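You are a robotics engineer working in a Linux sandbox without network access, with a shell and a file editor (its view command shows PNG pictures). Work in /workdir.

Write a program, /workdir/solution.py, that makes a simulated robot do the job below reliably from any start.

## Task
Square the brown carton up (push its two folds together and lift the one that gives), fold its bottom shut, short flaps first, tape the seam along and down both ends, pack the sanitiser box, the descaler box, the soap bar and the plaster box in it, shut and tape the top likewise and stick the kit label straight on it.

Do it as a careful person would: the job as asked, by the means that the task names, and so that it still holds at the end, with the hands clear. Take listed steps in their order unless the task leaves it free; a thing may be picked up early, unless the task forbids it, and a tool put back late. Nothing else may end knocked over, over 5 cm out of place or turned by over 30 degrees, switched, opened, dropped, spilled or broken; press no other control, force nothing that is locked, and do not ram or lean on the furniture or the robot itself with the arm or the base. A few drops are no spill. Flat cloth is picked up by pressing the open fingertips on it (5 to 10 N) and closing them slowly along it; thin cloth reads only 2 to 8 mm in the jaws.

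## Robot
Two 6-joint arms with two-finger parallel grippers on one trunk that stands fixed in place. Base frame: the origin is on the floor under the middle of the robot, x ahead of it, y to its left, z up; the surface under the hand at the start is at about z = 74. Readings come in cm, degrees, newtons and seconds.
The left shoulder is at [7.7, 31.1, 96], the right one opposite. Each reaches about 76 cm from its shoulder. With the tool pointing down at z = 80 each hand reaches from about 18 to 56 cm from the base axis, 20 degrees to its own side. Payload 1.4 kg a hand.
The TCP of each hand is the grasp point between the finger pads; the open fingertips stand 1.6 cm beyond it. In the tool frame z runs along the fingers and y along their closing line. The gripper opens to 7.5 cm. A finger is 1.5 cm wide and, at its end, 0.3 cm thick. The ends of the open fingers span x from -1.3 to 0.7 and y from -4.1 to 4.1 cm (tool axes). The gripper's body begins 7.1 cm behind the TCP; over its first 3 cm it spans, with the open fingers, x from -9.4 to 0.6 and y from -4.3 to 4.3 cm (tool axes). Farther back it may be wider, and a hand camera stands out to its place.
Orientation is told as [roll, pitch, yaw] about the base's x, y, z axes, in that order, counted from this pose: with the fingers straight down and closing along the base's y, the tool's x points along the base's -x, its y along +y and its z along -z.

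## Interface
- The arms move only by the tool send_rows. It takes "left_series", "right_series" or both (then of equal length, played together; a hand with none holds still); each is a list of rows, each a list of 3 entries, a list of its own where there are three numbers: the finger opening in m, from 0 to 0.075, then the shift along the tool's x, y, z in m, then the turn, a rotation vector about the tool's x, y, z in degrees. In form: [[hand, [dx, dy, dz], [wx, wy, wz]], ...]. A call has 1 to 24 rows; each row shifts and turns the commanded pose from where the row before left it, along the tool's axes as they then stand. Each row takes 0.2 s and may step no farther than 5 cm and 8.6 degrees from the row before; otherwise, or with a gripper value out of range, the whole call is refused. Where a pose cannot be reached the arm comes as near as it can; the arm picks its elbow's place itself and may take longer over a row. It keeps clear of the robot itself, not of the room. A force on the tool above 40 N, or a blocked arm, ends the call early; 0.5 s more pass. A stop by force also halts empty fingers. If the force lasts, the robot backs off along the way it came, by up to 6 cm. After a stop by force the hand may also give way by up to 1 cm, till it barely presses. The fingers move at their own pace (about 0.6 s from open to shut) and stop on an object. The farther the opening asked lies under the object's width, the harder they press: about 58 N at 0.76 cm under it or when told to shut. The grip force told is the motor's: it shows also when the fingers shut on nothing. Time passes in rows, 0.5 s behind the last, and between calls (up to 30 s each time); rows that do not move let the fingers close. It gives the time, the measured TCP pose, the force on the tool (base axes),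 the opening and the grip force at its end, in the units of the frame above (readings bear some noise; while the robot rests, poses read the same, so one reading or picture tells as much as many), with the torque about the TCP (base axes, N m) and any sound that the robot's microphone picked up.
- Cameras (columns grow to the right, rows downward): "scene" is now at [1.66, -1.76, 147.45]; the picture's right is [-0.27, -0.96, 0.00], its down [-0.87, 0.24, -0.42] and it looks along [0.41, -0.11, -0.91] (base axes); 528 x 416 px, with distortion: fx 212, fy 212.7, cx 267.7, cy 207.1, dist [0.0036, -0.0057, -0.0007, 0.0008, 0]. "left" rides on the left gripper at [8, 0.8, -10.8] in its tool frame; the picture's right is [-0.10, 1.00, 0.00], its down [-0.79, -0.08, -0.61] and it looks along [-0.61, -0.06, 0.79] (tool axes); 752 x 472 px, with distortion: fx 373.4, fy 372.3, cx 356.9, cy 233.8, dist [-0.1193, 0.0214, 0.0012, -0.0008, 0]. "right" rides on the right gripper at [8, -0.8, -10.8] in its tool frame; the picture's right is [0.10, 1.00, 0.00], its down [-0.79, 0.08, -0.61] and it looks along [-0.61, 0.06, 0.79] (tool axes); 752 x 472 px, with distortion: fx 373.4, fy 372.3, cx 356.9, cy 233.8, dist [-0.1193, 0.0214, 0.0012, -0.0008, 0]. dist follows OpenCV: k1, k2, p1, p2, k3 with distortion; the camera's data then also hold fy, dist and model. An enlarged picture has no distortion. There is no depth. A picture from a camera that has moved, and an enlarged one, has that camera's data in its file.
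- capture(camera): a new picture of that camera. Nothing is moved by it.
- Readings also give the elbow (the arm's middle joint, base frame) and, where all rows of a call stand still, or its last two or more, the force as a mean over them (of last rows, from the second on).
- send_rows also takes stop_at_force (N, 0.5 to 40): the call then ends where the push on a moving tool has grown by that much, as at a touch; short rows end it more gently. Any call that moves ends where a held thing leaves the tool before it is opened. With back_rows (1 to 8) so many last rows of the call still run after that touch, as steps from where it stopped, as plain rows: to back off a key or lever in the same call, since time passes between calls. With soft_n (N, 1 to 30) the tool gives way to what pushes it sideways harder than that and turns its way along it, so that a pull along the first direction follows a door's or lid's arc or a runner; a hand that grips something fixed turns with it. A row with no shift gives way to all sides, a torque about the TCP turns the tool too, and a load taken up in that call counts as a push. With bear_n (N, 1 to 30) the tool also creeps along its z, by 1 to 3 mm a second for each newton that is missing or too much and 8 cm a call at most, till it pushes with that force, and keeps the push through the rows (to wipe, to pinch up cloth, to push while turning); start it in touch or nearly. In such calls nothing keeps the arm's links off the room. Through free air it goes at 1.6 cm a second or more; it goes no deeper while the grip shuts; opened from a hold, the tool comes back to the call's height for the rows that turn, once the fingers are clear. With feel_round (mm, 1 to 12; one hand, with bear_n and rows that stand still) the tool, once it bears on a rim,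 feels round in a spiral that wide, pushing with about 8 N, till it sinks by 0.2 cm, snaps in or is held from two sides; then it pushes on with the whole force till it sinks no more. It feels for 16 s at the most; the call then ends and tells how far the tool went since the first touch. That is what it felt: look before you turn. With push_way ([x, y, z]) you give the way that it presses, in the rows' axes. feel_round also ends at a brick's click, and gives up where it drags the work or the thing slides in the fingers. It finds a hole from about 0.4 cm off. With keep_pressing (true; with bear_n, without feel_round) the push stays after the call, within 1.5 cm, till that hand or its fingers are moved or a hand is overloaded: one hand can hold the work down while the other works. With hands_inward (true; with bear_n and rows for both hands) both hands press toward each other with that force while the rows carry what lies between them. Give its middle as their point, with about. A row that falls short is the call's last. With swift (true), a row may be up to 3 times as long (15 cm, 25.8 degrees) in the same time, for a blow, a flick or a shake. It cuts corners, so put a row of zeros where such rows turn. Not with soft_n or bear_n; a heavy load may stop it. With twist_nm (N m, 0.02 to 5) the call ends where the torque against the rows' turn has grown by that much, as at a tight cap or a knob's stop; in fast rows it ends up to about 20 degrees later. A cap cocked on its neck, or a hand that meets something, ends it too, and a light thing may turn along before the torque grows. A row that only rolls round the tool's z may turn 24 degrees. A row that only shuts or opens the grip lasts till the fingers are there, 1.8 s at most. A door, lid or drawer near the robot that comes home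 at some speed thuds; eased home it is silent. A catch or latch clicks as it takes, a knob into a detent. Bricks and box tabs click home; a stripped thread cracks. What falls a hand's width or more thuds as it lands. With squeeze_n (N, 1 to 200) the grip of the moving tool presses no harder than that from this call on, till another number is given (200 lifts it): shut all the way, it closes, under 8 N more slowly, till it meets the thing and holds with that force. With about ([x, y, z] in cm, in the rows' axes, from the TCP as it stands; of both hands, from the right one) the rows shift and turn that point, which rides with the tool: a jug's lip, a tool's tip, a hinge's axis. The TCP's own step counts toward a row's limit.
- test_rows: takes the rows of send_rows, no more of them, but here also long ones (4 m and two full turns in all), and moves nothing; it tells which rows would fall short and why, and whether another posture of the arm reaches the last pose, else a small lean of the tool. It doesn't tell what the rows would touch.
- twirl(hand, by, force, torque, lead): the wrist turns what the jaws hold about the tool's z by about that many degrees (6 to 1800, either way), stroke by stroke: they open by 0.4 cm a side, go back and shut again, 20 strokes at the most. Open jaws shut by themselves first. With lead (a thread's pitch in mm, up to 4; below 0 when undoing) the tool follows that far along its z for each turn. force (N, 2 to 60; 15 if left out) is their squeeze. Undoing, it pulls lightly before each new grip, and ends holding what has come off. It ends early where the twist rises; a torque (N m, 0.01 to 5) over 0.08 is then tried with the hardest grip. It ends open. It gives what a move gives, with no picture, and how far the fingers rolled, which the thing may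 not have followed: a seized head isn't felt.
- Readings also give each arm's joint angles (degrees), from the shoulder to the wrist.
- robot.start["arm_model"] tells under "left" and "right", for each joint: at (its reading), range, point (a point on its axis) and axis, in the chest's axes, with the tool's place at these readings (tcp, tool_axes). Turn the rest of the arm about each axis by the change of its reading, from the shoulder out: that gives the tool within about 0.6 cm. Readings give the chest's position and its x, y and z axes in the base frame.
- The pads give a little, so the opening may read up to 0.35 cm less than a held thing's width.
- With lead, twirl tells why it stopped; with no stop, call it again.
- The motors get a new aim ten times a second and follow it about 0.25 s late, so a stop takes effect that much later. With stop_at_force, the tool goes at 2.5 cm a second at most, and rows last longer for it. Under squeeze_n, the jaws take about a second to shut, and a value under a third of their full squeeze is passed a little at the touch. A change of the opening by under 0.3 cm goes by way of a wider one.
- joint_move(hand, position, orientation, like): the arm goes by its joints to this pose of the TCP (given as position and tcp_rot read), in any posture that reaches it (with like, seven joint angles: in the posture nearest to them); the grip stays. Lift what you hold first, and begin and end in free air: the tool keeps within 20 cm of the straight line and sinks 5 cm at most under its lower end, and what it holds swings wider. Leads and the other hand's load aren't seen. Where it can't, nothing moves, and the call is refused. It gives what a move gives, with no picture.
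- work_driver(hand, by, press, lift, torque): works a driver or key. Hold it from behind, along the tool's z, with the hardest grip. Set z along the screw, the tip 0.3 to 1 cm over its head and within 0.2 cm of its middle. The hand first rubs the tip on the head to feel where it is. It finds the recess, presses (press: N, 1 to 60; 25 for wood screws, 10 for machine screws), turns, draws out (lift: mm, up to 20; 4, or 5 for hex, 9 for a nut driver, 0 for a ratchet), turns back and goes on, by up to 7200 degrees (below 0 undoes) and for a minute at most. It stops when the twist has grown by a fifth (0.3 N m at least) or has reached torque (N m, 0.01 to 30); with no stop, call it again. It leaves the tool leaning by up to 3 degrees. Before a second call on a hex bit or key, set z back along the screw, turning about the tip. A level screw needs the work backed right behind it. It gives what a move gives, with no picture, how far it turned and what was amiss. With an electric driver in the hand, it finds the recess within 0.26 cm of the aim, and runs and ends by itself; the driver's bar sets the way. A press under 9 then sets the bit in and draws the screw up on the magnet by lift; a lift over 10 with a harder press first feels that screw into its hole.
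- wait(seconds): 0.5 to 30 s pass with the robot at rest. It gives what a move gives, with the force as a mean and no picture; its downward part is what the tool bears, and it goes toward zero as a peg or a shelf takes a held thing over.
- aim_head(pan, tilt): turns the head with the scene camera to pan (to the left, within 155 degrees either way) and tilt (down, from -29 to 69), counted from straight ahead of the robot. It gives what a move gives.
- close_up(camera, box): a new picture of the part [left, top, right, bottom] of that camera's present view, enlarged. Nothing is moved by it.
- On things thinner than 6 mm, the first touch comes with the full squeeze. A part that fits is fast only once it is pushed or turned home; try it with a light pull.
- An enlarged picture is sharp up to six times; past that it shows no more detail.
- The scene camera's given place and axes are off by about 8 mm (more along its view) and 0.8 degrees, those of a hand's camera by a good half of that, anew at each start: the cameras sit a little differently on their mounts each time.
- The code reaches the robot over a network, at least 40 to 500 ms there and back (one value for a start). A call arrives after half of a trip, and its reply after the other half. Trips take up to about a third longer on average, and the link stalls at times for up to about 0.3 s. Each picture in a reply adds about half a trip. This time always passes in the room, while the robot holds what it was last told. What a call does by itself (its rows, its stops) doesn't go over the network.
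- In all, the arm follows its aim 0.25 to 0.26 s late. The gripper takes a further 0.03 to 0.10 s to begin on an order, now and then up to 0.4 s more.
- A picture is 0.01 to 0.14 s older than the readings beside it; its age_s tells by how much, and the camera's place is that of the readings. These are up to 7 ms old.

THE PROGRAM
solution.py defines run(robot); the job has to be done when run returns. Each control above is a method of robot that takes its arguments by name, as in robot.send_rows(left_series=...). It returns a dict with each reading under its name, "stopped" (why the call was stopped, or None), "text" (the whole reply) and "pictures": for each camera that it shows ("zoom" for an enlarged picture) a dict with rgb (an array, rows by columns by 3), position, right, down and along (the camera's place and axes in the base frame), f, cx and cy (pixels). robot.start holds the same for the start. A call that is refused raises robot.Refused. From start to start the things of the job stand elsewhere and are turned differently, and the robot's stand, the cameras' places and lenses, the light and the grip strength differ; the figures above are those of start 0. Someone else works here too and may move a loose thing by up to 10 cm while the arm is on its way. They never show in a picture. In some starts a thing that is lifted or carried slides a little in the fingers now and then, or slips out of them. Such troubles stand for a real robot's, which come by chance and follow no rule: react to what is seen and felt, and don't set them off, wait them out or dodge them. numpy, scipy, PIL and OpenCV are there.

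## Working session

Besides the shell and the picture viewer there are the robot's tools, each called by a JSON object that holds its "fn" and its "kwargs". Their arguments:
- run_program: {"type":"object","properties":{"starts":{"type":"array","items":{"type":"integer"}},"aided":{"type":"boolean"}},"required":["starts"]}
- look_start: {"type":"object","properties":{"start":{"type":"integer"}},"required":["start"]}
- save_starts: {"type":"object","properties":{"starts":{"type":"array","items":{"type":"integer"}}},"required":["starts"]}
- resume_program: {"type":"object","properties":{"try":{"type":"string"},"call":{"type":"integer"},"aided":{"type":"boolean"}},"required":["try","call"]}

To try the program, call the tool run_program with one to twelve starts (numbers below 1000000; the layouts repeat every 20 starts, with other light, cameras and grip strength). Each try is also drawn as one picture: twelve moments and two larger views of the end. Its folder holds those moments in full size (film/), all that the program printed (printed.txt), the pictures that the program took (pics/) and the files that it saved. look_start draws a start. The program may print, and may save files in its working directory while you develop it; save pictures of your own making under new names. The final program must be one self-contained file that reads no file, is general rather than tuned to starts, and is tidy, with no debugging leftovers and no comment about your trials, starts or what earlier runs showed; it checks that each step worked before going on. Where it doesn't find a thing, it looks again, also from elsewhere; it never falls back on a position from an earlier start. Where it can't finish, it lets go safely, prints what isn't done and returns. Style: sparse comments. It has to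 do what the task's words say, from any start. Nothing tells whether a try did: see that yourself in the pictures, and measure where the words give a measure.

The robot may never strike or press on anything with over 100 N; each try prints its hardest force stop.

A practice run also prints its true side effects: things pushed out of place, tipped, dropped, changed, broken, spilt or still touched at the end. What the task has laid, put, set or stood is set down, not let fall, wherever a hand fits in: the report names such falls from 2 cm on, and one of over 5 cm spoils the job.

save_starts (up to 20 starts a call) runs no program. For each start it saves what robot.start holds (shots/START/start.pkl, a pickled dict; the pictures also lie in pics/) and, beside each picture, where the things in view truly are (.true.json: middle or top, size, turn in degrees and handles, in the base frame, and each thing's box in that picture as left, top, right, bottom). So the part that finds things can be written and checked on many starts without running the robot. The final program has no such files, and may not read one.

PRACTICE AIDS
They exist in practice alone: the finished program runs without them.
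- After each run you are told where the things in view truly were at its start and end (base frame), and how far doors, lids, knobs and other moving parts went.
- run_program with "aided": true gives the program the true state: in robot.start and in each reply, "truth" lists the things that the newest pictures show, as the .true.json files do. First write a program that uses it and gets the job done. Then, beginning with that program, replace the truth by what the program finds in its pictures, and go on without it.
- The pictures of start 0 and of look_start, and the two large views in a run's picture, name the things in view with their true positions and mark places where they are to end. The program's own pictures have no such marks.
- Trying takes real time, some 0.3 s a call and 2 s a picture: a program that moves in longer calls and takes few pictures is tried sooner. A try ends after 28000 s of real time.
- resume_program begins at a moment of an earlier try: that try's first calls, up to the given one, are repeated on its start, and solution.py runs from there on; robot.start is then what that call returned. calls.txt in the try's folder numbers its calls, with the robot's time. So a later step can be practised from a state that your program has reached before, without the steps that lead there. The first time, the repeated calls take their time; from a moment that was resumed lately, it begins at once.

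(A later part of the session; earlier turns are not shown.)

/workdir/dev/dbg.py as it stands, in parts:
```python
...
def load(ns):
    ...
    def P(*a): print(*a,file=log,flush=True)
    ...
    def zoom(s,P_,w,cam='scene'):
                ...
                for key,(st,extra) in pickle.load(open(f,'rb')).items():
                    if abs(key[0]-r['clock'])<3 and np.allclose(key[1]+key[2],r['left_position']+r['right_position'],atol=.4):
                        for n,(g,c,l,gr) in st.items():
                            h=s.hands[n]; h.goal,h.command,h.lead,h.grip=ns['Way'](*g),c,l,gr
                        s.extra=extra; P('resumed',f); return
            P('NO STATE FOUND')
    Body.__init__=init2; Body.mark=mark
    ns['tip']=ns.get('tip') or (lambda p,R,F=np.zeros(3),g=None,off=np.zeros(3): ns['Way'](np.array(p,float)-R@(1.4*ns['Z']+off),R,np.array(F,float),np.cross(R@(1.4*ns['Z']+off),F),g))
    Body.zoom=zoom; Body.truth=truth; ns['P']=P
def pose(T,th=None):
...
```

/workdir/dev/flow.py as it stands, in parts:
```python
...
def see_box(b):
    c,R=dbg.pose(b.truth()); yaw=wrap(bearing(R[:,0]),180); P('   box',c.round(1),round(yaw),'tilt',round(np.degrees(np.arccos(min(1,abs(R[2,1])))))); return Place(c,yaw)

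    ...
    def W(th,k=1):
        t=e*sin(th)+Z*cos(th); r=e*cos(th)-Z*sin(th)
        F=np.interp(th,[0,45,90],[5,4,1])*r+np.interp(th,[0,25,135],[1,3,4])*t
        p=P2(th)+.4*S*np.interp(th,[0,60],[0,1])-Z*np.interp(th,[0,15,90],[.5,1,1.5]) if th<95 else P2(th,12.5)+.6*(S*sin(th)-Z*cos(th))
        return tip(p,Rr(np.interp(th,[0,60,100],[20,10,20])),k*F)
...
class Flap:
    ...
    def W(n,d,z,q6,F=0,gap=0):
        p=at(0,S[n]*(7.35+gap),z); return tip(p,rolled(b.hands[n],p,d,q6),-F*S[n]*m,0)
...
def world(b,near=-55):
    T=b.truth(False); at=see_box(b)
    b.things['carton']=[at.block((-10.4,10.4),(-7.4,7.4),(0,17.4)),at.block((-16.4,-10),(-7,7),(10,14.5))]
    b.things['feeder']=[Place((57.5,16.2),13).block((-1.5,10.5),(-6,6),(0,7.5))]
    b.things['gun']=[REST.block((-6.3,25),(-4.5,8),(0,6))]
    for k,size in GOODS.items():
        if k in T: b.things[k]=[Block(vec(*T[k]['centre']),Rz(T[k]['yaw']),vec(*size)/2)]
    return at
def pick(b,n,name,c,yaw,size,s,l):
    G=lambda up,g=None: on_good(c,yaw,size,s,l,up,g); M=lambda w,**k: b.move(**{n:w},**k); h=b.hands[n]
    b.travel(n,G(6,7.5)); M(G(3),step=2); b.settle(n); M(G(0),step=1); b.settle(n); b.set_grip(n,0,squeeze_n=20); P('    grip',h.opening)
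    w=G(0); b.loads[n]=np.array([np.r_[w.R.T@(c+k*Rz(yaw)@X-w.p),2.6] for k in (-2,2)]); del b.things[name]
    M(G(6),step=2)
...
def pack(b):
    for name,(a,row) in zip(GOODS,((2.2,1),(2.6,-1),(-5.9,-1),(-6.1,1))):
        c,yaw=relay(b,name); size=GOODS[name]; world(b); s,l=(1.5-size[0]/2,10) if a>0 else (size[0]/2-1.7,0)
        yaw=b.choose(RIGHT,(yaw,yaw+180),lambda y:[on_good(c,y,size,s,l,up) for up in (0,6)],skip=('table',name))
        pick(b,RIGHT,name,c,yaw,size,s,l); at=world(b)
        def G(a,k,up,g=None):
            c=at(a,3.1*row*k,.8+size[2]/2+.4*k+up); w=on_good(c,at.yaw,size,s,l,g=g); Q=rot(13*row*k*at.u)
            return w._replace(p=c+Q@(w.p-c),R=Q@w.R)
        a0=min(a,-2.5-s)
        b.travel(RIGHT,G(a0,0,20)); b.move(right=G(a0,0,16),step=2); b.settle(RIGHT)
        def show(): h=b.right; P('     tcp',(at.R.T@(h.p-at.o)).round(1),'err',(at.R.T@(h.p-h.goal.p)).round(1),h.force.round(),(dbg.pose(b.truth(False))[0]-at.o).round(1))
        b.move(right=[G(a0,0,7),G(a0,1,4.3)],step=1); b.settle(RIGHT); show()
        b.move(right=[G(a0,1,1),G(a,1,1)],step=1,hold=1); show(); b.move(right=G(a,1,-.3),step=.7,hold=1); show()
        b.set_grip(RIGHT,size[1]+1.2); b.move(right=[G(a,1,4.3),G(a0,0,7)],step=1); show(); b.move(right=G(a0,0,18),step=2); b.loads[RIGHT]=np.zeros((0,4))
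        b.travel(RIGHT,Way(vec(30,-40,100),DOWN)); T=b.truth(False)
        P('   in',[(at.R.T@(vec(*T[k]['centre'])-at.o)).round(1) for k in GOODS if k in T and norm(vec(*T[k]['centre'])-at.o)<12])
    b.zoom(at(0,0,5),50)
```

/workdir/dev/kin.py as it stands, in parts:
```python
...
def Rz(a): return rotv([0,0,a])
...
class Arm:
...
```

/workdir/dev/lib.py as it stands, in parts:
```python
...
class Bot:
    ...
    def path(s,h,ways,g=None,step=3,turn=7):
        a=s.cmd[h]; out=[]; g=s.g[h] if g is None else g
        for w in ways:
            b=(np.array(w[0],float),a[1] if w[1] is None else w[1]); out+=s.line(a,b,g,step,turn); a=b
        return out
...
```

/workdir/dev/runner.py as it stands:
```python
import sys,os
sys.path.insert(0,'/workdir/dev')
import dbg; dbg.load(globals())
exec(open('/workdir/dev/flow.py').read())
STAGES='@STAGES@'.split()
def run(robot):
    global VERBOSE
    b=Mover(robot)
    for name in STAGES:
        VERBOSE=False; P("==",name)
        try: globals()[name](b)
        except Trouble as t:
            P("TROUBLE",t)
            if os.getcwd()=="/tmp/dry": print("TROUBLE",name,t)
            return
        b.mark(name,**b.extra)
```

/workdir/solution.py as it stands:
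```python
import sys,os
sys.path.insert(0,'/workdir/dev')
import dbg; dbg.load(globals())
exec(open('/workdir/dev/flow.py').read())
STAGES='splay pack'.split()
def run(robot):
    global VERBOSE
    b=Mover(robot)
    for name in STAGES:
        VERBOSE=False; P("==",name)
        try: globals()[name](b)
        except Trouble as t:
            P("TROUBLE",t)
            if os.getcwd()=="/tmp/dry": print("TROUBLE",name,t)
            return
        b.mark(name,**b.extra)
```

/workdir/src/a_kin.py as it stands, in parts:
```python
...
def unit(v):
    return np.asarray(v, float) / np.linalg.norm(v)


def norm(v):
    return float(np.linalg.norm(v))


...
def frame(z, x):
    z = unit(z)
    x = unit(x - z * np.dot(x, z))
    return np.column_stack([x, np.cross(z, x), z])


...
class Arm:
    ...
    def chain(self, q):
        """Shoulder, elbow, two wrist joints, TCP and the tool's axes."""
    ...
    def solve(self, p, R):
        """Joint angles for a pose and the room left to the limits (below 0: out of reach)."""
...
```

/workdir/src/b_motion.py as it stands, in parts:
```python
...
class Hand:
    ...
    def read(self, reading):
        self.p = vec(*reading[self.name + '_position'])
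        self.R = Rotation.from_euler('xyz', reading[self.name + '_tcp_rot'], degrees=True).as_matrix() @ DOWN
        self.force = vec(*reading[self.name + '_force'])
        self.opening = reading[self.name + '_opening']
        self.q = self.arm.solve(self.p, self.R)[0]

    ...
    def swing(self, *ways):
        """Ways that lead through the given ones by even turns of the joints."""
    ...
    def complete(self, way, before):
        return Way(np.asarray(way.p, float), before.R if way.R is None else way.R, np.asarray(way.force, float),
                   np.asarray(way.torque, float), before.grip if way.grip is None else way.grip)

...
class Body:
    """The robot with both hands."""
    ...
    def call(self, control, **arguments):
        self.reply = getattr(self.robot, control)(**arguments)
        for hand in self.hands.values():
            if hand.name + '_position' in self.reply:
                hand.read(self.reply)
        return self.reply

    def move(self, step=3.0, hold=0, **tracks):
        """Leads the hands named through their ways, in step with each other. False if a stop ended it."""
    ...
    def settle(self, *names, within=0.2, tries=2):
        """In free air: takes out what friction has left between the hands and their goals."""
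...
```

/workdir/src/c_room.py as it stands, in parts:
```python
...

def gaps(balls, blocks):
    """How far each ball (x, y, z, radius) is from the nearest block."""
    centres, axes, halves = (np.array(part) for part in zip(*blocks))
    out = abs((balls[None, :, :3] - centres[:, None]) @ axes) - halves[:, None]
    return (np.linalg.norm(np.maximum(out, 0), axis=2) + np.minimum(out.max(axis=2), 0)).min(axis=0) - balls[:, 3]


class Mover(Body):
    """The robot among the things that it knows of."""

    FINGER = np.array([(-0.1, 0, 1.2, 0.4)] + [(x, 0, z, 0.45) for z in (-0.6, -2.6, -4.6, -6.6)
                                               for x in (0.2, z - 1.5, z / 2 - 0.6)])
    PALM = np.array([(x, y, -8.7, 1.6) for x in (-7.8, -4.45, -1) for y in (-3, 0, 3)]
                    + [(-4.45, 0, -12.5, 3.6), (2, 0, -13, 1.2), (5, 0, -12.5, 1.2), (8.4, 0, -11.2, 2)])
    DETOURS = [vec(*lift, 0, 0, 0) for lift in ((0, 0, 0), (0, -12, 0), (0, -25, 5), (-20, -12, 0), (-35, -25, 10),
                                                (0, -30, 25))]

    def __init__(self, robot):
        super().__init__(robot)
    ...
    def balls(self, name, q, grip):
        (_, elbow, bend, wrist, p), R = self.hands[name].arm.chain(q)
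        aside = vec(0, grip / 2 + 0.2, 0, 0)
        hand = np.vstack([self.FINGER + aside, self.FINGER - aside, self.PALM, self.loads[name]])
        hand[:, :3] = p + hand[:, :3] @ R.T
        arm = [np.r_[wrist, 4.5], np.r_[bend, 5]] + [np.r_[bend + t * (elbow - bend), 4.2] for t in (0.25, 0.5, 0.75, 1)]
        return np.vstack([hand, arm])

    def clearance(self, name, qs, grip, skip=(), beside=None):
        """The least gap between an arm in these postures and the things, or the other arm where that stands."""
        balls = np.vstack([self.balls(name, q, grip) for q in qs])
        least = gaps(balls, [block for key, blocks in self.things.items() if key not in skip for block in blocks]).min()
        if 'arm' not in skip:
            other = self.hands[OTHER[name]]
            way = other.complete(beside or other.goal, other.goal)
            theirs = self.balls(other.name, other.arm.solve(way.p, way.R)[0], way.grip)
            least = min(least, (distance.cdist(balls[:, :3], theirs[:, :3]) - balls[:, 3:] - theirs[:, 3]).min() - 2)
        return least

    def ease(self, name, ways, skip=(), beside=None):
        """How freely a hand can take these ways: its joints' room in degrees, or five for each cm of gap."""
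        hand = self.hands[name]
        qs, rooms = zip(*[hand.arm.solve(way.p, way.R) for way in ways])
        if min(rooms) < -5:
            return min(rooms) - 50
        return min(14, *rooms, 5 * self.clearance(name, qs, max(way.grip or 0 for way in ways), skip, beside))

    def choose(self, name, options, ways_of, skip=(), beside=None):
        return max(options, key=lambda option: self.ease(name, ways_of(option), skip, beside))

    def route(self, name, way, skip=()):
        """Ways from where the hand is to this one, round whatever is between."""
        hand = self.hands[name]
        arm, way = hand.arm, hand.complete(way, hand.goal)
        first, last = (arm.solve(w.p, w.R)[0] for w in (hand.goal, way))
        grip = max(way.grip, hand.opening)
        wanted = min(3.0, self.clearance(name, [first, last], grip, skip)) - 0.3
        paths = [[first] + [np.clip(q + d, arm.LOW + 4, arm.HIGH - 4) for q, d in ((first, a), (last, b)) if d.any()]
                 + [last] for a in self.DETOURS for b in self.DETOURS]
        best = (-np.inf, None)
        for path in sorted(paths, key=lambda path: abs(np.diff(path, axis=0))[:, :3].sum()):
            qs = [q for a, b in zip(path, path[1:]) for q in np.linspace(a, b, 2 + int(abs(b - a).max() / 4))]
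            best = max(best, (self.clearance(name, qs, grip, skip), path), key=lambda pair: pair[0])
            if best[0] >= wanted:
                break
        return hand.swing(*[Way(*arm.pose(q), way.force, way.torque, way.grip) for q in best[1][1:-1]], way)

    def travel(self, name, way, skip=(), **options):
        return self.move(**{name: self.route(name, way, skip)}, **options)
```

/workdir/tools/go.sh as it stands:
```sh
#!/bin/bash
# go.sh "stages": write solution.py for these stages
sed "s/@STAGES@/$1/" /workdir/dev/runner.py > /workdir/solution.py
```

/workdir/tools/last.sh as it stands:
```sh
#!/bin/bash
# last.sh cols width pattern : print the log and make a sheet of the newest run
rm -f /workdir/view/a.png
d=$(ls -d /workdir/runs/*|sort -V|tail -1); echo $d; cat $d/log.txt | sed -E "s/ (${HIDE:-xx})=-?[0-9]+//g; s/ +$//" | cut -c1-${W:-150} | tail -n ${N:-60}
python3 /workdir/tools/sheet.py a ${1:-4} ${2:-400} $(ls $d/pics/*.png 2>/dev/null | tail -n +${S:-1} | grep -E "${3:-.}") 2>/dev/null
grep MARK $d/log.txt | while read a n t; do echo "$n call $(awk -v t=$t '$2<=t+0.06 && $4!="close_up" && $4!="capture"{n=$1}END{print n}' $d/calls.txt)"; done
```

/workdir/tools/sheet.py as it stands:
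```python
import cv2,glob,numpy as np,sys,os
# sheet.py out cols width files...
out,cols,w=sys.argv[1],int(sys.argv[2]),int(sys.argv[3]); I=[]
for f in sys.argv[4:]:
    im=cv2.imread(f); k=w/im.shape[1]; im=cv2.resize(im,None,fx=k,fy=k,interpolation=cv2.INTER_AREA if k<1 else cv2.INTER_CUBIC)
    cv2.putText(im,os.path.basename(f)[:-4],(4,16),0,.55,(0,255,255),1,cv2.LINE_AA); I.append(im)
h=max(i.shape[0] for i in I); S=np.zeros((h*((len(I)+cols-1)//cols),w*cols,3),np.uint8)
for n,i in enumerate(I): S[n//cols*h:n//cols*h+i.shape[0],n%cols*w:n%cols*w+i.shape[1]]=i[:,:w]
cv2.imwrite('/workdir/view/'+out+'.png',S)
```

```bash
cd /workdir; N=90 HIDE="bw|.bf|rw|lw" tools/last.sh 1 600 | grep -v '^   T'
```

```text
/workdir/runs/085_start2
resumed /workdir/runs/084_start2/states.pkl
== splay
   box [ 43.6 -17.   79.2] -20 tilt 0
   beta 30
   box [ 43.8 -16.9  79.2] -21 tilt 0
    24 22 4.9 4.5 [90, 90, 90] [41.3, -23.6, 79.2] 88
    46 34 4.7 4.5 [90, 90, 90] [41.3, -23.6, 79.2] 88
    58 50 4.6 4.5 [90, 90, 90] [41.3, -23.6, 79.2] 88
    74 73 4.9 4.5 [90, 90, 90] [41.3, -23.6, 79.2] 88
    97 101 4.5 4.5 [90, 90, 90] [41.3, -23.6, 79.2] 88
    110 120 5.6 4.5 [90, 90, 90] [41.3, -23.6, 79.2] 88
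   box [ 43.8 -16.9  79.2] -21 tilt 0
MARK splay 504.2
== pack
   box [ 43.8 -16.9  79.2] -21 tilt 0
    sanitiser box [36.3, 16.4, 76.6] 75.0 0
    75.0 0 20
    grip 4.6
    sanitiser box [34.7, 3.2, 75.8] 21.0 0
   box [ 43.8 -16.9  79.2] -21 tilt 0
    grip 4.57
   box [ 43.7 -16.9  79.2] -21 tilt 0
     tcp [-2.3  2.9  8.7] err [ 0.2  0.1 -0.1] [ 2.  0. -3.] [ 1.5 -1.9  5.2]
     tcp [-0.7  2.8  5.5] err [-0.3  0.  -0.1] [-3.  0. -0.] [ 1.6 -1.8  5.2]
     tcp [-0.8  2.7  4.3] err [-0.4 -0.   0.1] [-0. -0.  3.] [ 1.6 -1.8  5.2]
     tcp [-2.5  0.2 11.2] err [-0.   0.2 -0. ] [ 0. -0. -1.] [ 1.9 -1.3  5.2]
   in [array([1.6, 3.3, 2.5])]
   box [ 45.6 -18.1  79.2] -22 tilt 0
    descaler box [38.9, 28.1, 76.3] 80.0 0
    80.0 0 20
    grip 4.37
    descaler box [34.5, 3.0, 75.5] 20.0 0
   box [ 45.6 -18.1  79.2] -22 tilt 0
    grip 4.43
   box [ 45.6 -18.1  79.2] -21 tilt 0
     tcp [-2.5 -2.7  8.3] err [0.  0.1 0.1] [-2. -2. -0.] [ 0.8 -3.7  5.3]
     tcp [-0.6 -3.   6.9] err [-0.8 -0.2  1.9] [-5.  1.  8.] [ 0.8 -3.8  5.2]
     tcp [-0.5 -3.1  6.7] err [-0.7 -0.3  3. ] [-2.  1. 17.] [ 0.8 -3.8  5.2]
     tcp [-2.5 -0.3 10.4] err [ 0.  -0.3 -0.2] [3. 0. 1.] [ 0.7 -2.7  5.2]
   in [array([0.9, 1.6, 2.5]), array([ 1.2, -4.8,  2.9])]
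   box [ 46.4 -20.7  79.2] -19 tilt 0
    soap bar [44.5, 14.5, 76.1] 75.0 0
    75.0 0 20
    grip 4.6
    soap bar [34.6, 3.2, 75.3] 21.0 0
   box [ 46.4 -20.7  79.2] -19 tilt 0
    grip 4.64
   box [ 46.3 -20.7  79.2] -19 tilt 0
     tcp [-3.7 -2.7  8. ] err [0.1 0.2 0.1] [0. 1. 4.] [ 0.  -2.7  5.2]
     tcp [-3.3 -2.8  6.8] err [0.6 0.  2.2] [ 2.  2. 14.] [ 0.  -2.7  5.2]
     tcp [-3.3 -2.8  6.6] err [0.6 0.  3.3] [ 2.  3. 20.] [ 0.  -2.7  5.2]
     tcp [-3.9 -0.3  9.7] err [-0.1 -0.3 -0.5] [3. 0. 0.] [-0.  -1.7  5.2]
   in [array([-0.7,  2.2,  2.5]), array([ 0.5, -4.3,  2.9]), array([-6.1, -1.6,  4.4])]
   box [ 46.3 -22.3  79.2] -11 tilt 0
    plaster box [47.1, 26.3, 76.2] 80.0 0
    80.0 0 20
    grip 4.08
    plaster box [34.6, 3.2, 75.4] 22.0 0
   box [ 46.3 -22.3  79.2] -11 tilt 0
    grip 4.13
   box [ 46.3 -22.3  79.2] -11 tilt 0
     tcp [-4.   3.   8.6] err [0.3 0.1 0.6] [ 0. -5. 11.] [-0.3 -1.3  5.2]
     tcp [-4.   3.   8.4] err [0.3 0.2 3.6] [-1. -6. 27.] [-0.3 -1.3  5.2]
     tcp [-4.3  3.   7.9] err [0.  0.1 4.4] [-2. -7. 32.] [-0.3 -1.3  5.2]
     tcp [-4.3  0.8 10.8] err [-0.   0.8  0.4] [-2.  0. -1.] [-0.3 -0.3  5.3]
   in [array([0.8, 4.1, 2.4]), array([ 1.2, -3.9,  2.8]), array([-6.4,  1.2,  3.7]), array([-6.3,  1.9,  6.8])]
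MARK pack 789.1
splay call 239
pack call 394
```

```bash
cd /workdir
awk '$1>=258 && $1<=315' runs/085_start2/calls.txt | cut -c1-70 | tr -s ' ' | paste - - - | cut -c1-200 | head -30
```

```text
258 540.7 s send_rows	259 541.7 s send_rows	260 542.6 s send_rows
261 544.0 s send_rows	262 545.0 s send_rows	263 548.4 s send_rows
264 549.8 s send_rows	265 552.3 s send_rows	266 553.5 s send_rows
267 554.5 s send_rows	268 558.5 s send_rows	269 559.4 s send_rows
270 560.4 s send_rows	271 562.6 s send_rows	272 563.8 s send_rows
273 565.4 s send_rows	274 568.3 s send_rows	275 570.1 s send_rows
276 573.6 s send_rows	277 577.5 s send_rows	278 578.5 s send_rows
279 579.4 s send_rows	280 580.4 s send_rows	281 581.8 s send_rows
282 582.8 s send_rows	283 583.7 s send_rows	284 587.1 s send_rows
285 588.5 s send_rows	286 592.9 s send_rows	287 594.1 s send_rows
288 595.0 s send_rows	289 596.0 s send_rows	290 597.4 s send_rows
291 599.0 s send_rows	292 600.1 s send_rows	293 603.1 s send_rows
294 608.6 s send_rows	295 609.4 s send_rows	296 610.4 s send_rows
297 611.3 s send_rows	298 612.3 s send_rows	299 613.8 s send_rows
300 614.7 s send_rows	301 618.3 s send_rows	302 619.7 s send_rows
303 622.7 s send_rows	304 623.9 s send_rows	305 624.8 s send_rows
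306 625.8 s send_rows	307 629.8 s send_rows	308 630.8 s send_rows
309 633.5 s send_rows	310 634.7 s send_rows	311 637.1 s send_rows
312 640.1 s send_rows	313 642.0 s send_rows	314 645.0 s send_rows
315 650.1 s send_rows		
```

```bash
cd /workdir; cat >> dev/flow.py <<'E'
def shape(b):
    world(b); cam=b.robot.start['pictures'].get('scene') or {}; p=vec(30,-12,112); d=unit(p-vec(2.6,0,148)); z=unit(np.cross(d,np.cross(Y+.7*X,d))); out=[]
    b.travel(LEFT,Way(vec(25,45,100),DOWN))
    for x,g in ((d,4.5),(d,0),(np.cross(z,d),4.5)):
        R=b.choose(RIGHT,[frame(z,x),frame(z,-x)],lambda R:[Way(p,R)]); b.travel(RIGHT,Way(p,R,grip=g),hold=3); h=b.right
        r=b.zoom(h.p-9*z,90)
        if not r: continue
        c=r['pictures']['zoom']; k=1 if abs(x@d)>.9 else 0
        u,v=np.meshgrid(np.arange(-13,13,.05),np.arange(-24,3,.05)); W=h.p+u[...,None]*h.R[:,k]+v[...,None]*h.R[:,2]+(-4.45*h.R[:,0] if k else 0)-c['position']; t=W@c['along']
        im=cv2.remap(c['rgb'],(c['cx']+c['f']*(W@c['right'])/t).astype('f4'),(c['cy']+c['f']*(W@c['down'])/t).astype('f4'),1); im=((im/255)**.6*255).astype('u1')
        for a in range(-10,11,5): im[::4,260+a*20]=(255,0,0)
        for a in range(-20,1,5): im[480+a*20,::4]=(255,0,0)
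        out.append(im)
    if out: cv2.imwrite('/workdir/view/b.png',np.hstack(out)[...,::-1]); cv2.imwrite('shape.png',np.hstack(out)[...,::-1])
E
tools/go.sh shape; python3 tools/dry.py runs/085_start2/splay.pkl 2>&1 | tail -3
```

```text
dry ok
```

{"fn": "resume_program", "kwargs": {"try": "085_start2", "call": 239, "aided": true}}

```text
start 2: the program ran to its end; ended at 520 s after 8 calls; force stops 0; side effects: none; picture: runs/086_start2/film.png
truly, at the start (base frame, cm): brown carton middle [46.9, -7.4, 74.2], turned -81.0 degrees; sanitiser box middle [36.3, 16.4, 76.6], turned 75.0 degrees; brown carton inside top [42.5, -8.2, 81.3], turned -81.0 degrees; descaler box middle [38.9, 28.1, 76.3], turned 80.0 degrees; soap bar middle [44.5, 14.5, 76.1], turned 75.0 degrees; plaster box middle [47.1, 26.3, 76.2], turned 80.0 degrees; kit label middle [57.5, 16.2, 81.5], turned -77.0 degrees; brown carton left bottom flap middle [38.2, -5.8, 74.8], turned to 0.0 degrees (shut 90.0, open 0.0); brown carton front bottom flap middle [38.4, -8.9, 74.2], turned to 0.0 degrees (shut 90.0, open 0.0); brown carton left wall middle [46.4, -4.5, 74.8], turned to 2.0 degrees (shut 90.0, open 0.0); brown carton back bottom flap middle [40.7, -22.7, 75.1], turned to 0.0 degrees (shut 90.0, open 0.0); brown carton back wall middle [49.2, -21.2, 75.1], turned to 178.0 degrees (shut 90.0, open 0.0); brown carton left top flap middle [54.5, -3.1, 74.8], turned to 0.0 degrees (shut 90.0, open 0.0); stores board middle [41.7, 21.3, 74.4], turned 77.0 degrees; brown carton front top flap middle [55.4, -6.0, 74.2], turned to 0.0 degrees (shut 90.0, open 0.0); brown carton back top flap middle [57.7, -19.8, 75.1], turned to 0.0 degrees (shut 90.0, open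 0.0)
truly, at the end (base frame, cm): brown carton middle [41.3, -23.6, 79.2], turned 158.0 degrees; sanitiser box middle [36.3, 16.4, 76.6], turned 75.0 degrees; brown carton inside top [44.0, -17.0, 74.8], turned 158.0 degrees; descaler box middle [38.9, 28.1, 76.3], turned 80.0 degrees; soap bar middle [44.5, 14.5, 76.1], turned 75.0 degrees; plaster box middle [47.1, 26.3, 76.2], turned 80.0 degrees; kit label middle [57.5, 16.2, 81.5], turned -77.0 degrees; brown carton right top flap middle [31.1, -11.9, 85.0], turned to -72.8 degrees (shut 90.0, open 0.0); brown carton front top flap middle [41.4, -23.6, 87.9], turned to 0.6 degrees (shut 90.0, open 0.0); brown carton back top flap middle [46.2, -10.1, 87.9], turned to 0.2 degrees (shut 90.0, open 0.0); brown carton right wall middle [34.3, -13.0, 79.2], turned to 87.6 degrees (shut 90.0, open 0.0); brown carton left top flap middle [53.2, -20.6, 87.5], turned to 0.2 degrees (shut 90.0, open 0.0); brown carton back wall middle [46.2, -10.1, 79.2], turned to 92.4 degrees (shut 90.0, open 0.0); brown carton right bottom flap middle [37.7, -14.3, 74.5], turned to 89.7 degrees (shut 90.0, open 0.0); stores board middle [41.7, 21.3, 74.4], turned 77.0 degrees; brown carton back bottom flap middle [44.9, -13.4, 74.2], turned to 90.0 degrees (shut 90.0, open 0.0)
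truly, parts that move: brown carton left bottom flap turns from 90 (shut) to 0 (open) degrees: 0 at the start, 0 to 89.8 on the way, 89.7 at the end; brown carton front bottom flap turns from 90 (shut) to 0 (open) degrees: 0 at the start, 0 to 90.1 on the way, 90 at the end; brown carton left wall turns from 90 (shut) to 0 (open) degrees: 2 at the start, 2 to 87.6 on the way, 87.6 at the end; brown carton back bottom flap turns from 90 (shut) to 0 (open) degrees: 0 at the start, 0 to 90.1 on the way, 90 at the end; brown carton back wall turns from 90 (shut) to 0 (open) degrees: 178 at the start, 92.4 to 178 on the way, 92.4 at the end; brown carton left top flap turns from 90 (shut) to 0 (open) degrees: 0 at the start, 0 to 0.2 on the way, 0.2 at the end; brown carton front top flap turns from 90 (shut) to 0 (open) degrees: 0 at the start, 0 to 0.6 on the way, 0.6 at the end; brown carton back top flap turns from 90 (shut) to 0 (open) degrees: 0 at the start, 0 to 0.2 on the way, 0.2 at the end
```

View /workdir/runs/086_start2/shape.png

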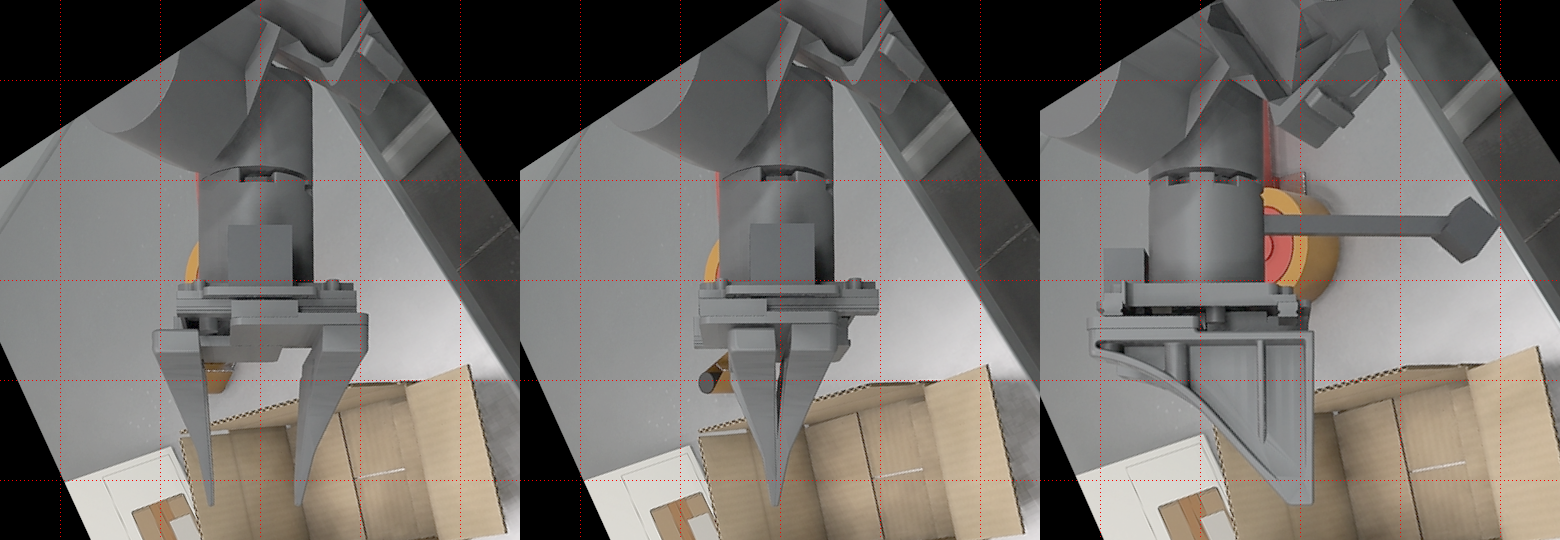

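```bash
cd /workdir
python3 - <<'E'
s=open('dev/flow.py').read()
s=s[:s.index('def shape(')]
s=s.replace("""        b.travel(RIGHT,G(a0,0,20)); b.move(right=G(a0,0,16),step=2); b.settle(RIGHT)
""","")
s=s.replace("""        b.move(right=[G(a0,0,7),G(a0,1,4.3)],step=1); b.settle(RIGHT); show()
""","""        b.travel(RIGHT,G(a0,0,20)); show(); b.move(right=G(a0,0,16),step=2); b.settle(RIGHT); show()
        for u in 12,9,7: b.move(right=G(a0,0,u),step=1); show()
        b.zoom(at(0,0,12),50); b.call('capture',camera='right'); b.move(right=G(a0,1,4.3),step=1); b.settle(RIGHT); show();  b.zoom(at(0,0,12),50); return
""")
open('dev/flow.py','w').write(s)
E
tools/go.sh pack; python3 tools/dry.py runs/085_start2/splay.pkl 2>&1 | tail -3
```

```text
dry ok
```

{"fn": "resume_program", "kwargs": {"try": "085_start2", "call": 239, "aided": true}}

```text
start 2: the program ran to its end; ended at 564 s after 39 calls; force stops 0; side effects: kit sanitiser is still touched; picture: runs/087_start2/film.png
truly, at the start (base frame, cm): brown carton middle [46.9, -7.4, 74.2], turned -81.0 degrees; sanitiser box middle [36.3, 16.4, 76.6], turned 75.0 degrees; brown carton inside top [42.5, -8.2, 81.3], turned -81.0 degrees; descaler box middle [38.9, 28.1, 76.3], turned 80.0 degrees; soap bar middle [44.5, 14.5, 76.1], turned 75.0 degrees; plaster box middle [47.1, 26.3, 76.2], turned 80.0 degrees; kit label middle [57.5, 16.2, 81.5], turned -77.0 degrees; brown carton left bottom flap middle [38.2, -5.8, 74.8], turned to 0.0 degrees (shut 90.0, open 0.0); brown carton front bottom flap middle [38.4, -8.9, 74.2], turned to 0.0 degrees (shut 90.0, open 0.0); brown carton left wall middle [46.4, -4.5, 74.8], turned to 2.0 degrees (shut 90.0, open 0.0); brown carton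 back bottom flap middle [40.7, -22.7, 75.1], turned to 0.0 degrees (shut 90.0, open 0.0); brown carton back wall middle [49.2, -21.2, 75.1], turned to 178.0 degrees (shut 90.0, open 0.0); brown carton left top flap middle [54.5, -3.1, 74.8], turned to 0.0 degrees (shut 90.0, open 0.0); stores board middle [41.7, 21.3, 74.4], turned 77.0 degrees; brown carton front top flap middle [55.4, -6.0, 74.2], turned to 0.0 degrees (shut 90.0, open 0.0); brown carton back top flap middle [57.7, -19.8, 75.1], turned to 0.0 degrees (shut 90.0, open 0.0)
truly, at the end (base frame, cm): brown carton middle [43.0, -25.5, 79.3], turned 157.0 degrees; sanitiser box middle [45.0, -14.1, 81.8], turned -20.0 degrees; brown carton inside top [45.8, -18.8, 74.8], turned 157.0 degrees; descaler box middle [38.9, 28.1, 76.3], turned 80.0 degrees; soap bar middle [44.5, 14.5, 76.1], turned 75.0 degrees; plaster box middle [47.1, 26.3, 76.2], turned 80.0 degrees; kit label middle [57.5, 16.2, 81.5], turned -77.0 degrees; brown carton back wall middle [48.0, -12.0, 79.2], turned to 92.4 degrees (shut 90.0, open 0.0); brown carton right wall middle [36.1, -14.8, 79.2], turned to 87.6 degrees (shut 90.0, open 0.0); brown carton back top flap middle [48.1, -11.9, 87.9], turned to -1.5 degrees (shut 90.0, open 0.0); brown carton right bottom flap middle [39.5, -16.1, 74.6], turned to 89.7 degrees (shut 90.0, open 0.0); brown carton right top flap middle [32.9, -13.6, 85.0], turned to -72.1 degrees (shut 90.0, open 0.0); brown carton back bottom flap middle [46.6, -15.3, 74.2], turned to 89.9 degrees (shut 90.0, open 0.0); brown carton front bottom flap middle [44.4, -22.2, 74.2], turned to 90.0 degrees (shut 90.0, open 0.0); brown carton front top flap middle [43.0, -25.4, 87.9], turned to 0.6 degrees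 (shut 90.0, open 0.0); brown carton left bottom flap middle [51.6, -21.4, 74.6], turned to 89.7 degrees (shut 90.0, open 0.0)
truly, parts that move: brown carton left bottom flap turns from 90 (shut) to 0 (open) degrees: 0 at the start, 0 to 89.7 on the way, 89.7 at the end; brown carton front bottom flap turns from 90 (shut) to 0 (open) degrees: 0 at the start, 0 to 90 on the way, 90 at the end; brown carton left wall turns from 90 (shut) to 0 (open) degrees: 2 at the start, 2 to 87.6 on the way, 87.6 at the end; brown carton back bottom flap turns from 90 (shut) to 0 (open) degrees: 0 at the start, 0 to 90 on the way, 89.9 at the end; brown carton back wall turns from 90 (shut) to 0 (open) degrees: 178 at the start, 92.4 to 178 on the way, 92.4 at the end; brown carton left top flap turns from 90 (shut) to 0 (open) degrees: 0 at the start, 0 to 0.2 on the way, 0.2 at the end; brown carton front top flap turns from 90 (shut) to 0 (open) degrees: 0 at the start, 0 to 0.6 on the way, 0.6 at the end; brown carton back top flap turns from 90 (shut) to 0 (open) degrees: 0 at the start, -1.6 to 1.5 on the way, -1.5 at the end
```

```bash
cd /workdir; N=9 tools/last.sh 3 500 | grep -v '^   T'
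```

```text
/workdir/runs/087_start2
   box [ 43.8 -16.8  79.2] -21 tilt 0
     tcp [-2.3 -0.1 24. ] err [ 0.2 -0.1 -0.2] [ 0.  0. -1.] [ 1.4 -5.5  5.2]
     tcp [-2.4 -0.1 20.3] err [ 0.1 -0.1  0.1] [2. 0. 3.] [ 1.4 -5.5  5.2]
     tcp [-2.2  2.4 18. ] err [0.3 2.4 1.8] [-1. -0.  2.] [ 1.7 -4.2  6.7]
     tcp [-2.3  0.2 13. ] err [ 0.2  0.2 -0.2] [-1.  1.  0.] [ 0.6 -3.5  5.2]
     tcp [-2.2  0.3 11. ] err [ 0.3  0.3 -0.2] [-0. -1.  1.] [ 0.8 -3.2  5.5]
     tcp [-2.4  2.9  8.9] err [0.1 0.2 0.1] [ 2.  1. -1.] [ 1.7 -1.9  5.2]
MARK pack 563.5
pack call 277
```

View /workdir/view/a.png

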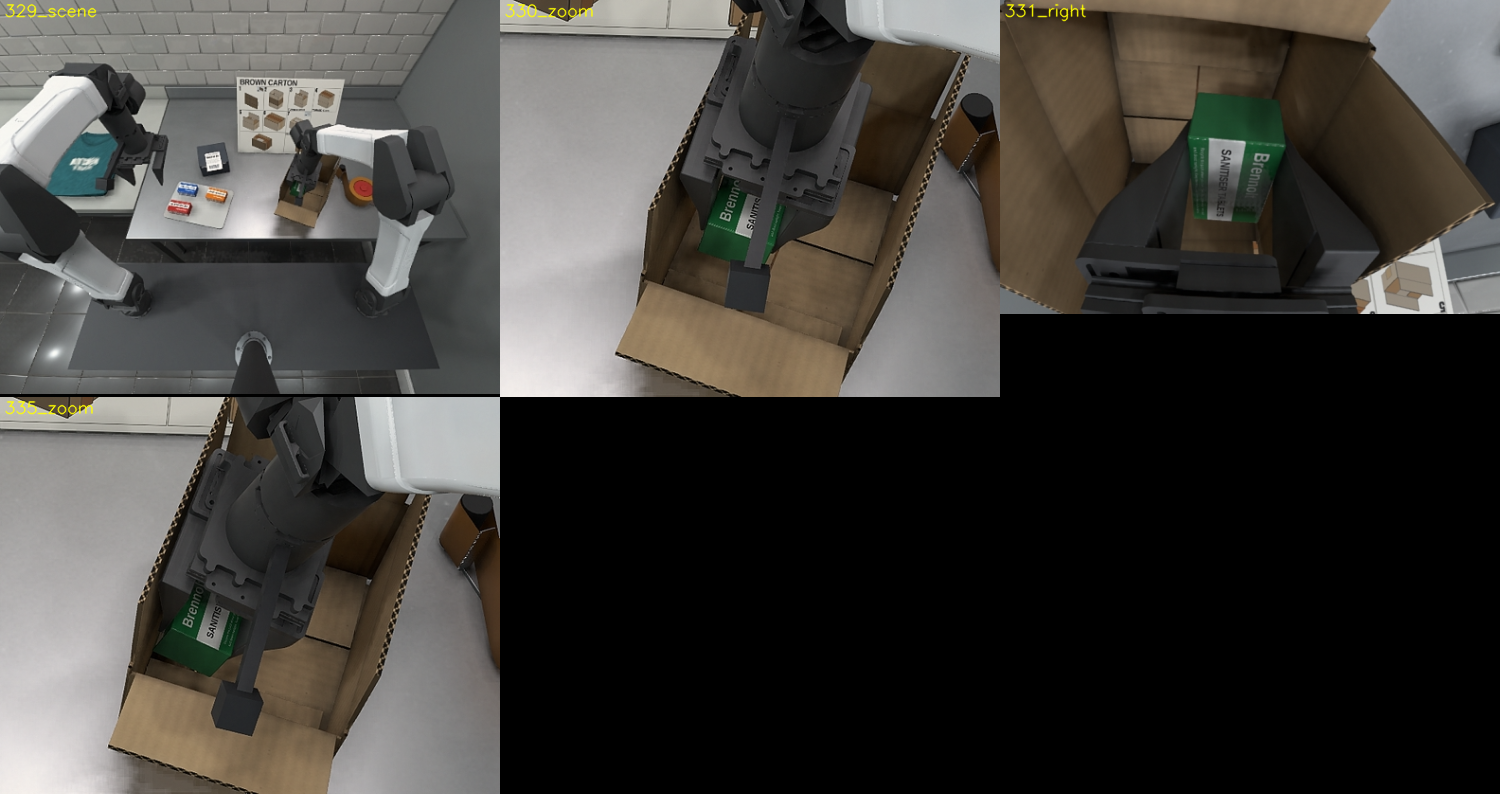

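```bash
cd /workdir; python3 - <<'E'
s=open('src/c_room.py').read()
s=s.replace("        return hand.swing(*[Way","        self.least = best[0]\n        return hand.swing(*[Way")
open('src/c_room.py','w').write(s)
s=open('dev/dbg.py').read()
s=s.replace("    Body.zoom=zoom;","""    M=ns['Mover']; route=M.route
    def route2(s,n,way,skip=()):
        r=route(s,n,way,skip)
        if s.least<2: P('   route',n,way.p.round(),'gap',round(s.least,1),[w.p.round().tolist() for w in r[::3]] if s.least<1 else '')
        return r
    M.route=route2
    Body.zoom=zoom;""")
open('dev/dbg.py','w').write(s)
E
python3 tools/dry.py runs/085_start2/splay.pkl; grep route /tmp/dry/log.txt
```

```text
dry ok
```

```bash
cd /workdir; python3 - <<'E'
s=open('src/c_room.py').read()
i=s.index("    FINGER ="); j=s.index("    DETOURS")
s=s[:i]+'''    FINGER = np.array([(x, r, z, r) for z, r, back in ((1.1, 0.35, -0.6), (-0.8, 0.45, -2.4), (-2.6, 0.7, -4.2),
                                                       (-4.4, 0.95, -6.2), (-6.2, 1.2, -9.8))
                       for x in np.linspace(0.6 - r, back + r, 2 + int(-back / 3))])
    PALM = np.array([(x, y, -8.2, 1.9) for x in (-8.3, -4.6, -1) for y in (-3, 0, 3)]
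                    + [(-4.6, 0, -12.5, 3.3), (1, 0, -12.6, 0.9), (4.5, 0, -12.6, 0.9), (8.2, 0, -12.3, 2)])
'''+s[j:]
s=s.replace('''        aside = vec(0, grip / 2 + 0.2, 0, 0)
        hand = np.vstack([self.FINGER + aside, self.FINGER - aside, self.PALM, self.loads[name]])''','''        finger = self.FINGER + vec(0, grip / 2, 0, 0)
        hand = np.vstack([finger, finger * vec(1, -1, 1, 1), self.PALM, self.loads[name]])''')
s=s.replace('''        arm = [np.r_[wrist, 4.5], np.r_[bend, 5]] + [np.r_[bend + t * (elbow - bend), 4.2] for t in (0.25, 0.5, 0.75, 1)]
''','''        motor = wrist + 4.5 * np.cross(unit(wrist - bend), Rz(self.hands[name].arm.side * q[0]) @ Y)
        arm = [np.r_[wrist, 4.5], np.r_[motor, 4], np.r_[bend, 5]]
        arm += [np.r_[bend + t * (elbow - bend), 4.2] for t in (0.25, 0.5, 0.75, 1)]
''')
open('src/c_room.py','w').write(s)
E
sed -i 's/if s.least<2: P/if s.least<ns.get("LEAST",2): P/; s/if s.least<1 else/if s.least<ns.get("LEAST",2)-1 else/' dev/dbg.py
sed -i 's/^STAGES=/LEAST=9;STAGES=/' solution.py;  python3 tools/dry.py runs/085_start2/splay.pkl; grep route /tmp/dry/log.txt; python3 -c "
import sys;sys.path.insert(0,'dev');import os;os.chdir('/tmp/dry');import dbg;dbg.load(globals())
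a=Arm('right');q=a.solve(vec(40,-30,90),DOWN)[0];p,_=a.chain(q);print(np.cross(unit(p[3]-p[2]),Rz(a.side*q[0])@Y))"; grep '"right"' runs/087_start2/rec.jsonl | tail -12 | cut -c1-0; python3 - <<'E'
import json,numpy as np
np.set_printoptions(precision=0,suppress=True)
for l in open('/workdir/runs/087_start2/rec.jsonl').readlines()[-12:-6]: d=json.loads(l); print(d['h'],np.array(d['q']))
E
```

```text
dry ok
   route left [36. 16. 84.] gap 4.7 [[34.0, 19.0, 100.0], [35.0, 18.0, 95.0], [36.0, 16.0, 90.0], [36.0, 16.0, 84.0]]
   route left [35.  3. 83.] gap 3.6 [[36.0, 13.0, 84.0], [35.0, 3.0, 83.0]]
   route left [ 34.  28. 102.] gap 3.5 [[37.0, 7.0, 87.0], [37.0, 20.0, 96.0]]
   route right [33.  2. 83.] gap 1.7 [[36.0, -32.0, 101.0], [39.0, -16.0, 100.0], [32.0, 2.0, 98.0], [33.0, 2.0, 83.0]]
   route right [ 41. -16.  98.] gap 2.6 [[33.0, 3.0, 88.0], [40.0, -9.0, 101.0], [41.0, -16.0, 98.0]]
right [50. 44. 92. 36. 95. 29.]
right [50. 44. 92. 36. 95. 29.]
right [49. 39. 86. 47. 95. 29.]
right [20. 25. 73. 75. 97. 40.]
right [20. 25. 82. 67. 97. 41.]
right [20. 25. 82. 66. 97. 41.]Traceback (most recent call last):
  File "<string>", line 2, in <module>
    import sys;sys.path.insert(0,'dev');import os;os.chdir('/tmp/dry');import dbg;dbg.load(globals())
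                                                                       ^^^^^^^^^^
ModuleNotFoundError: No module named 'dbg'
cut: invalid decreasing range
Try 'cut --help' for more information.
```

```bash
cd /workdir; python3 - <<'E'
s=open('src/c_room.py').read()
i=s.index("def gaps("); j=s.index("class Mover")
s=s[:i]+'''def gaps(balls, blocks):
    """How far each block is from the nearest ball (x, y, z, radius)."""
    centres, axes, halves = (np.array(part) for part in zip(*blocks))
    out = abs((balls[None, :, :3] - centres[:, None]) @ axes) - halves[:, None]
    return (np.linalg.norm(np.maximum(out, 0), axis=2) + np.minimum(out.max(axis=2), 0) - balls[:, 3]).min(axis=1)


'''+s[j:]
i=s.index("    def clearance("); j=s.index("    def ease")
s=s[:i]+'''    def clearance(self, name, qs, grip, skip=(), beside=None):
        """The gaps from an arm in these postures to each block and to the other arm, where that stands or will."""
        balls = np.vstack([self.balls(name, q, grip) for q in qs])
        found = gaps(balls, [block for key, blocks in self.things.items() if key not in skip for block in blocks])
        if 'arm' in skip:
            return found
        other = self.hands[OTHER[name]]
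        way = other.complete(beside or other.goal, other.goal)
        theirs = self.balls(other.name, other.arm.solve(way.p, way.R)[0], way.grip)
        return np.r_[found, (distance.cdist(balls[:, :3], theirs[:, :3]) - balls[:, 3:] - theirs[:, 3]).min() - 2]

'''+s[j:]
s=s.replace("5 * self.clearance(name, qs, max(way.grip or 0 for way in ways), skip, beside))","5 * self.clearance(name, qs, max(way.grip or 0 for way in ways), skip, beside).min())")
s=s.replace("wanted = min(3.0, self.clearance(name, [first, last], grip, skip)) - 0.3","wanted = np.minimum(3.5, self.clearance(name, [first, last], grip, skip)) - 0.3")
s=s.replace("best = max(best, (self.clearance(name, qs, grip, skip), path), key=lambda pair: pair[0])\n            if best[0] >= wanted:","best = max(best, ((self.clearance(name, qs, grip, skip) - wanted).min(), path), key=lambda pair: pair[0])\n            if best[0] >= 0:")
open('src/c_room.py','w').write(s)
s=open('dev/dbg.py').read()
s=s.replace('ns.get("LEAST",2): P','0: P').replace('ns.get("LEAST",2)-1','-1'); open('dev/dbg.py','w').write(s)
s=open('dev/flow.py').read()
s=s.replace("""        for u in 12,9,7: b.move(right=G(a0,0,u),step=1); show()
        b.zoom(at(0,0,12),50); b.call('capture',camera='right'); b.move(right=G(a0,1,4.3),step=1); b.settle(RIGHT); show();  b.zoom(at(0,0,12),50); return
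""","""        b.move(right=[G(a0,0,7),G(a0,1,4.3)],step=1); b.settle(RIGHT); show()
""").replace("b.travel(RIGHT,G(a0,0,20)); show(); b.move(right=G(a0,0,16),step=2); b.settle(RIGHT); show()","b.travel(RIGHT,G(a0,0,20)); b.move(right=G(a0,0,17),step=2); b.settle(RIGHT)")
s=s.replace("pick(b,RIGHT,name,c,yaw,size,s,l); at=world(b)","pick(b,RIGHT,name,c,yaw,size,s,l); at=see_box(b)")
open('dev/flow.py','w').write(s)
E
tools/go.sh pack; time python3 tools/dry.py runs/085_start2/splay.pkl; grep route /tmp/dry/log.txt
```

```text
dry ok
real	0m5.482s
user	0m5.559s
sys	0m0.116s
```

{"fn": "resume_program", "kwargs": {"try": "085_start2", "call": 239, "aided": true}}

```text
start 2: the program ran to its end; ended at 792 s after 155 calls; force stops 0; side effects: none; picture: runs/088_start2/film.png
truly, at the start (base frame, cm): brown carton middle [46.9, -7.4, 74.2], turned -81.0 degrees; sanitiser box middle [36.3, 16.4, 76.6], turned 75.0 degrees; brown carton inside top [42.5, -8.2, 81.3], turned -81.0 degrees; descaler box middle [38.9, 28.1, 76.3], turned 80.0 degrees; soap bar middle [44.5, 14.5, 76.1], turned 75.0 degrees; plaster box middle [47.1, 26.3, 76.2], turned 80.0 degrees; kit label middle [57.5, 16.2, 81.5], turned -77.0 degrees; brown carton left bottom flap middle [38.2, -5.8, 74.8], turned to 0.0 degrees (shut 90.0, open 0.0); brown carton front bottom flap middle [38.4, -8.9, 74.2], turned to 0.0 degrees (shut 90.0, open 0.0); brown carton left wall middle [46.4, -4.5, 74.8], turned to 2.0 degrees (shut 90.0, open 0.0); brown carton back bottom flap middle [40.7, -22.7, 75.1], turned to 0.0 degrees (shut 90.0, open 0.0); brown carton back wall middle [49.2, -21.2, 75.1], turned to 178.0 degrees (shut 90.0, open 0.0); brown carton left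 top flap middle [54.5, -3.1, 74.8], turned to 0.0 degrees (shut 90.0, open 0.0); stores board middle [41.7, 21.3, 74.4], turned 77.0 degrees; brown carton front top flap middle [55.4, -6.0, 74.2], turned to 0.0 degrees (shut 90.0, open 0.0); brown carton back top flap middle [57.7, -19.8, 75.1], turned to 0.0 degrees (shut 90.0, open 0.0)
truly, at the end (base frame, cm): brown carton middle [41.4, -23.6, 79.2], turned 158.0 degrees; sanitiser box middle [46.9, -14.1, 76.4], turned -23.0 degrees; brown carton inside top [44.1, -16.9, 74.8], turned 158.0 degrees; descaler box middle [45.0, -20.9, 76.2], turned -22.0 degrees; soap bar middle [37.5, -17.7, 76.0], turned 158.0 degrees; plaster box middle [39.0, -11.6, 76.1], turned -22.0 degrees; kit label middle [57.5, 16.2, 81.5], turned -77.0 degrees; brown carton front top flap middle [41.4, -23.6, 87.9], turned to 0.3 degrees (shut 90.0, open 0.0); red tape gun middle [44.7, -46.3, 76.9], turned 59.0 degrees; stores board middle [41.7, 21.3, 74.4], turned 77.0 degrees; brown carton right top flap middle [31.1, -11.9, 85.0], turned to -72.7 degrees (shut 90.0, open 0.0); brown carton left top flap middle [53.2, -20.6, 87.5], turned to 0.2 degrees (shut 90.0, open 0.0); brown carton right wall middle [34.4, -13.0, 79.2], turned to 87.6 degrees (shut 90.0, open 0.0); brown carton front bottom flap middle [42.7, -20.3, 74.2], turned to 90.0 degrees (shut 90.0, open 0.0); brown carton back top flap middle [46.3, -10.0, 87.9], turned to -1.4 degrees (shut 90.0, open 0.0); brown carton left wall middle [53.2, -20.6, 79.2], turned to 87.6 degrees (shut 90.0, open 0.0)
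truly, parts that move: brown carton left bottom flap turns from 90 (shut) to 0 (open) degrees: 0 at the start, 0 to 89.7 on the way, 89.7 at the end; brown carton front bottom flap turns from 90 (shut) to 0 (open) degrees: 0 at the start, 0 to 90 on the way, 90 at the end; brown carton left wall turns from 90 (shut) to 0 (open) degrees: 2 at the start, 2 to 87.6 on the way, 87.6 at the end; brown carton back bottom flap turns from 90 (shut) to 0 (open) degrees: 0 at the start, 0 to 90 on the way, 90 at the end; brown carton back wall turns from 90 (shut) to 0 (open) degrees: 178 at the start, 92.4 to 178 on the way, 92.4 at the end; brown carton left top flap turns from 90 (shut) to 0 (open) degrees: 0 at the start, 0 to 0.2 on the way, 0.2 at the end; brown carton front top flap turns from 90 (shut) to 0 (open) degrees: 0 at the start, 0 to 0.6 on the way, 0.3 at the end; brown carton back top flap turns from 90 (shut) to 0 (open) degrees: 0 at the start, -1.4 to 0.2 on the way, -1.4 at the end
```

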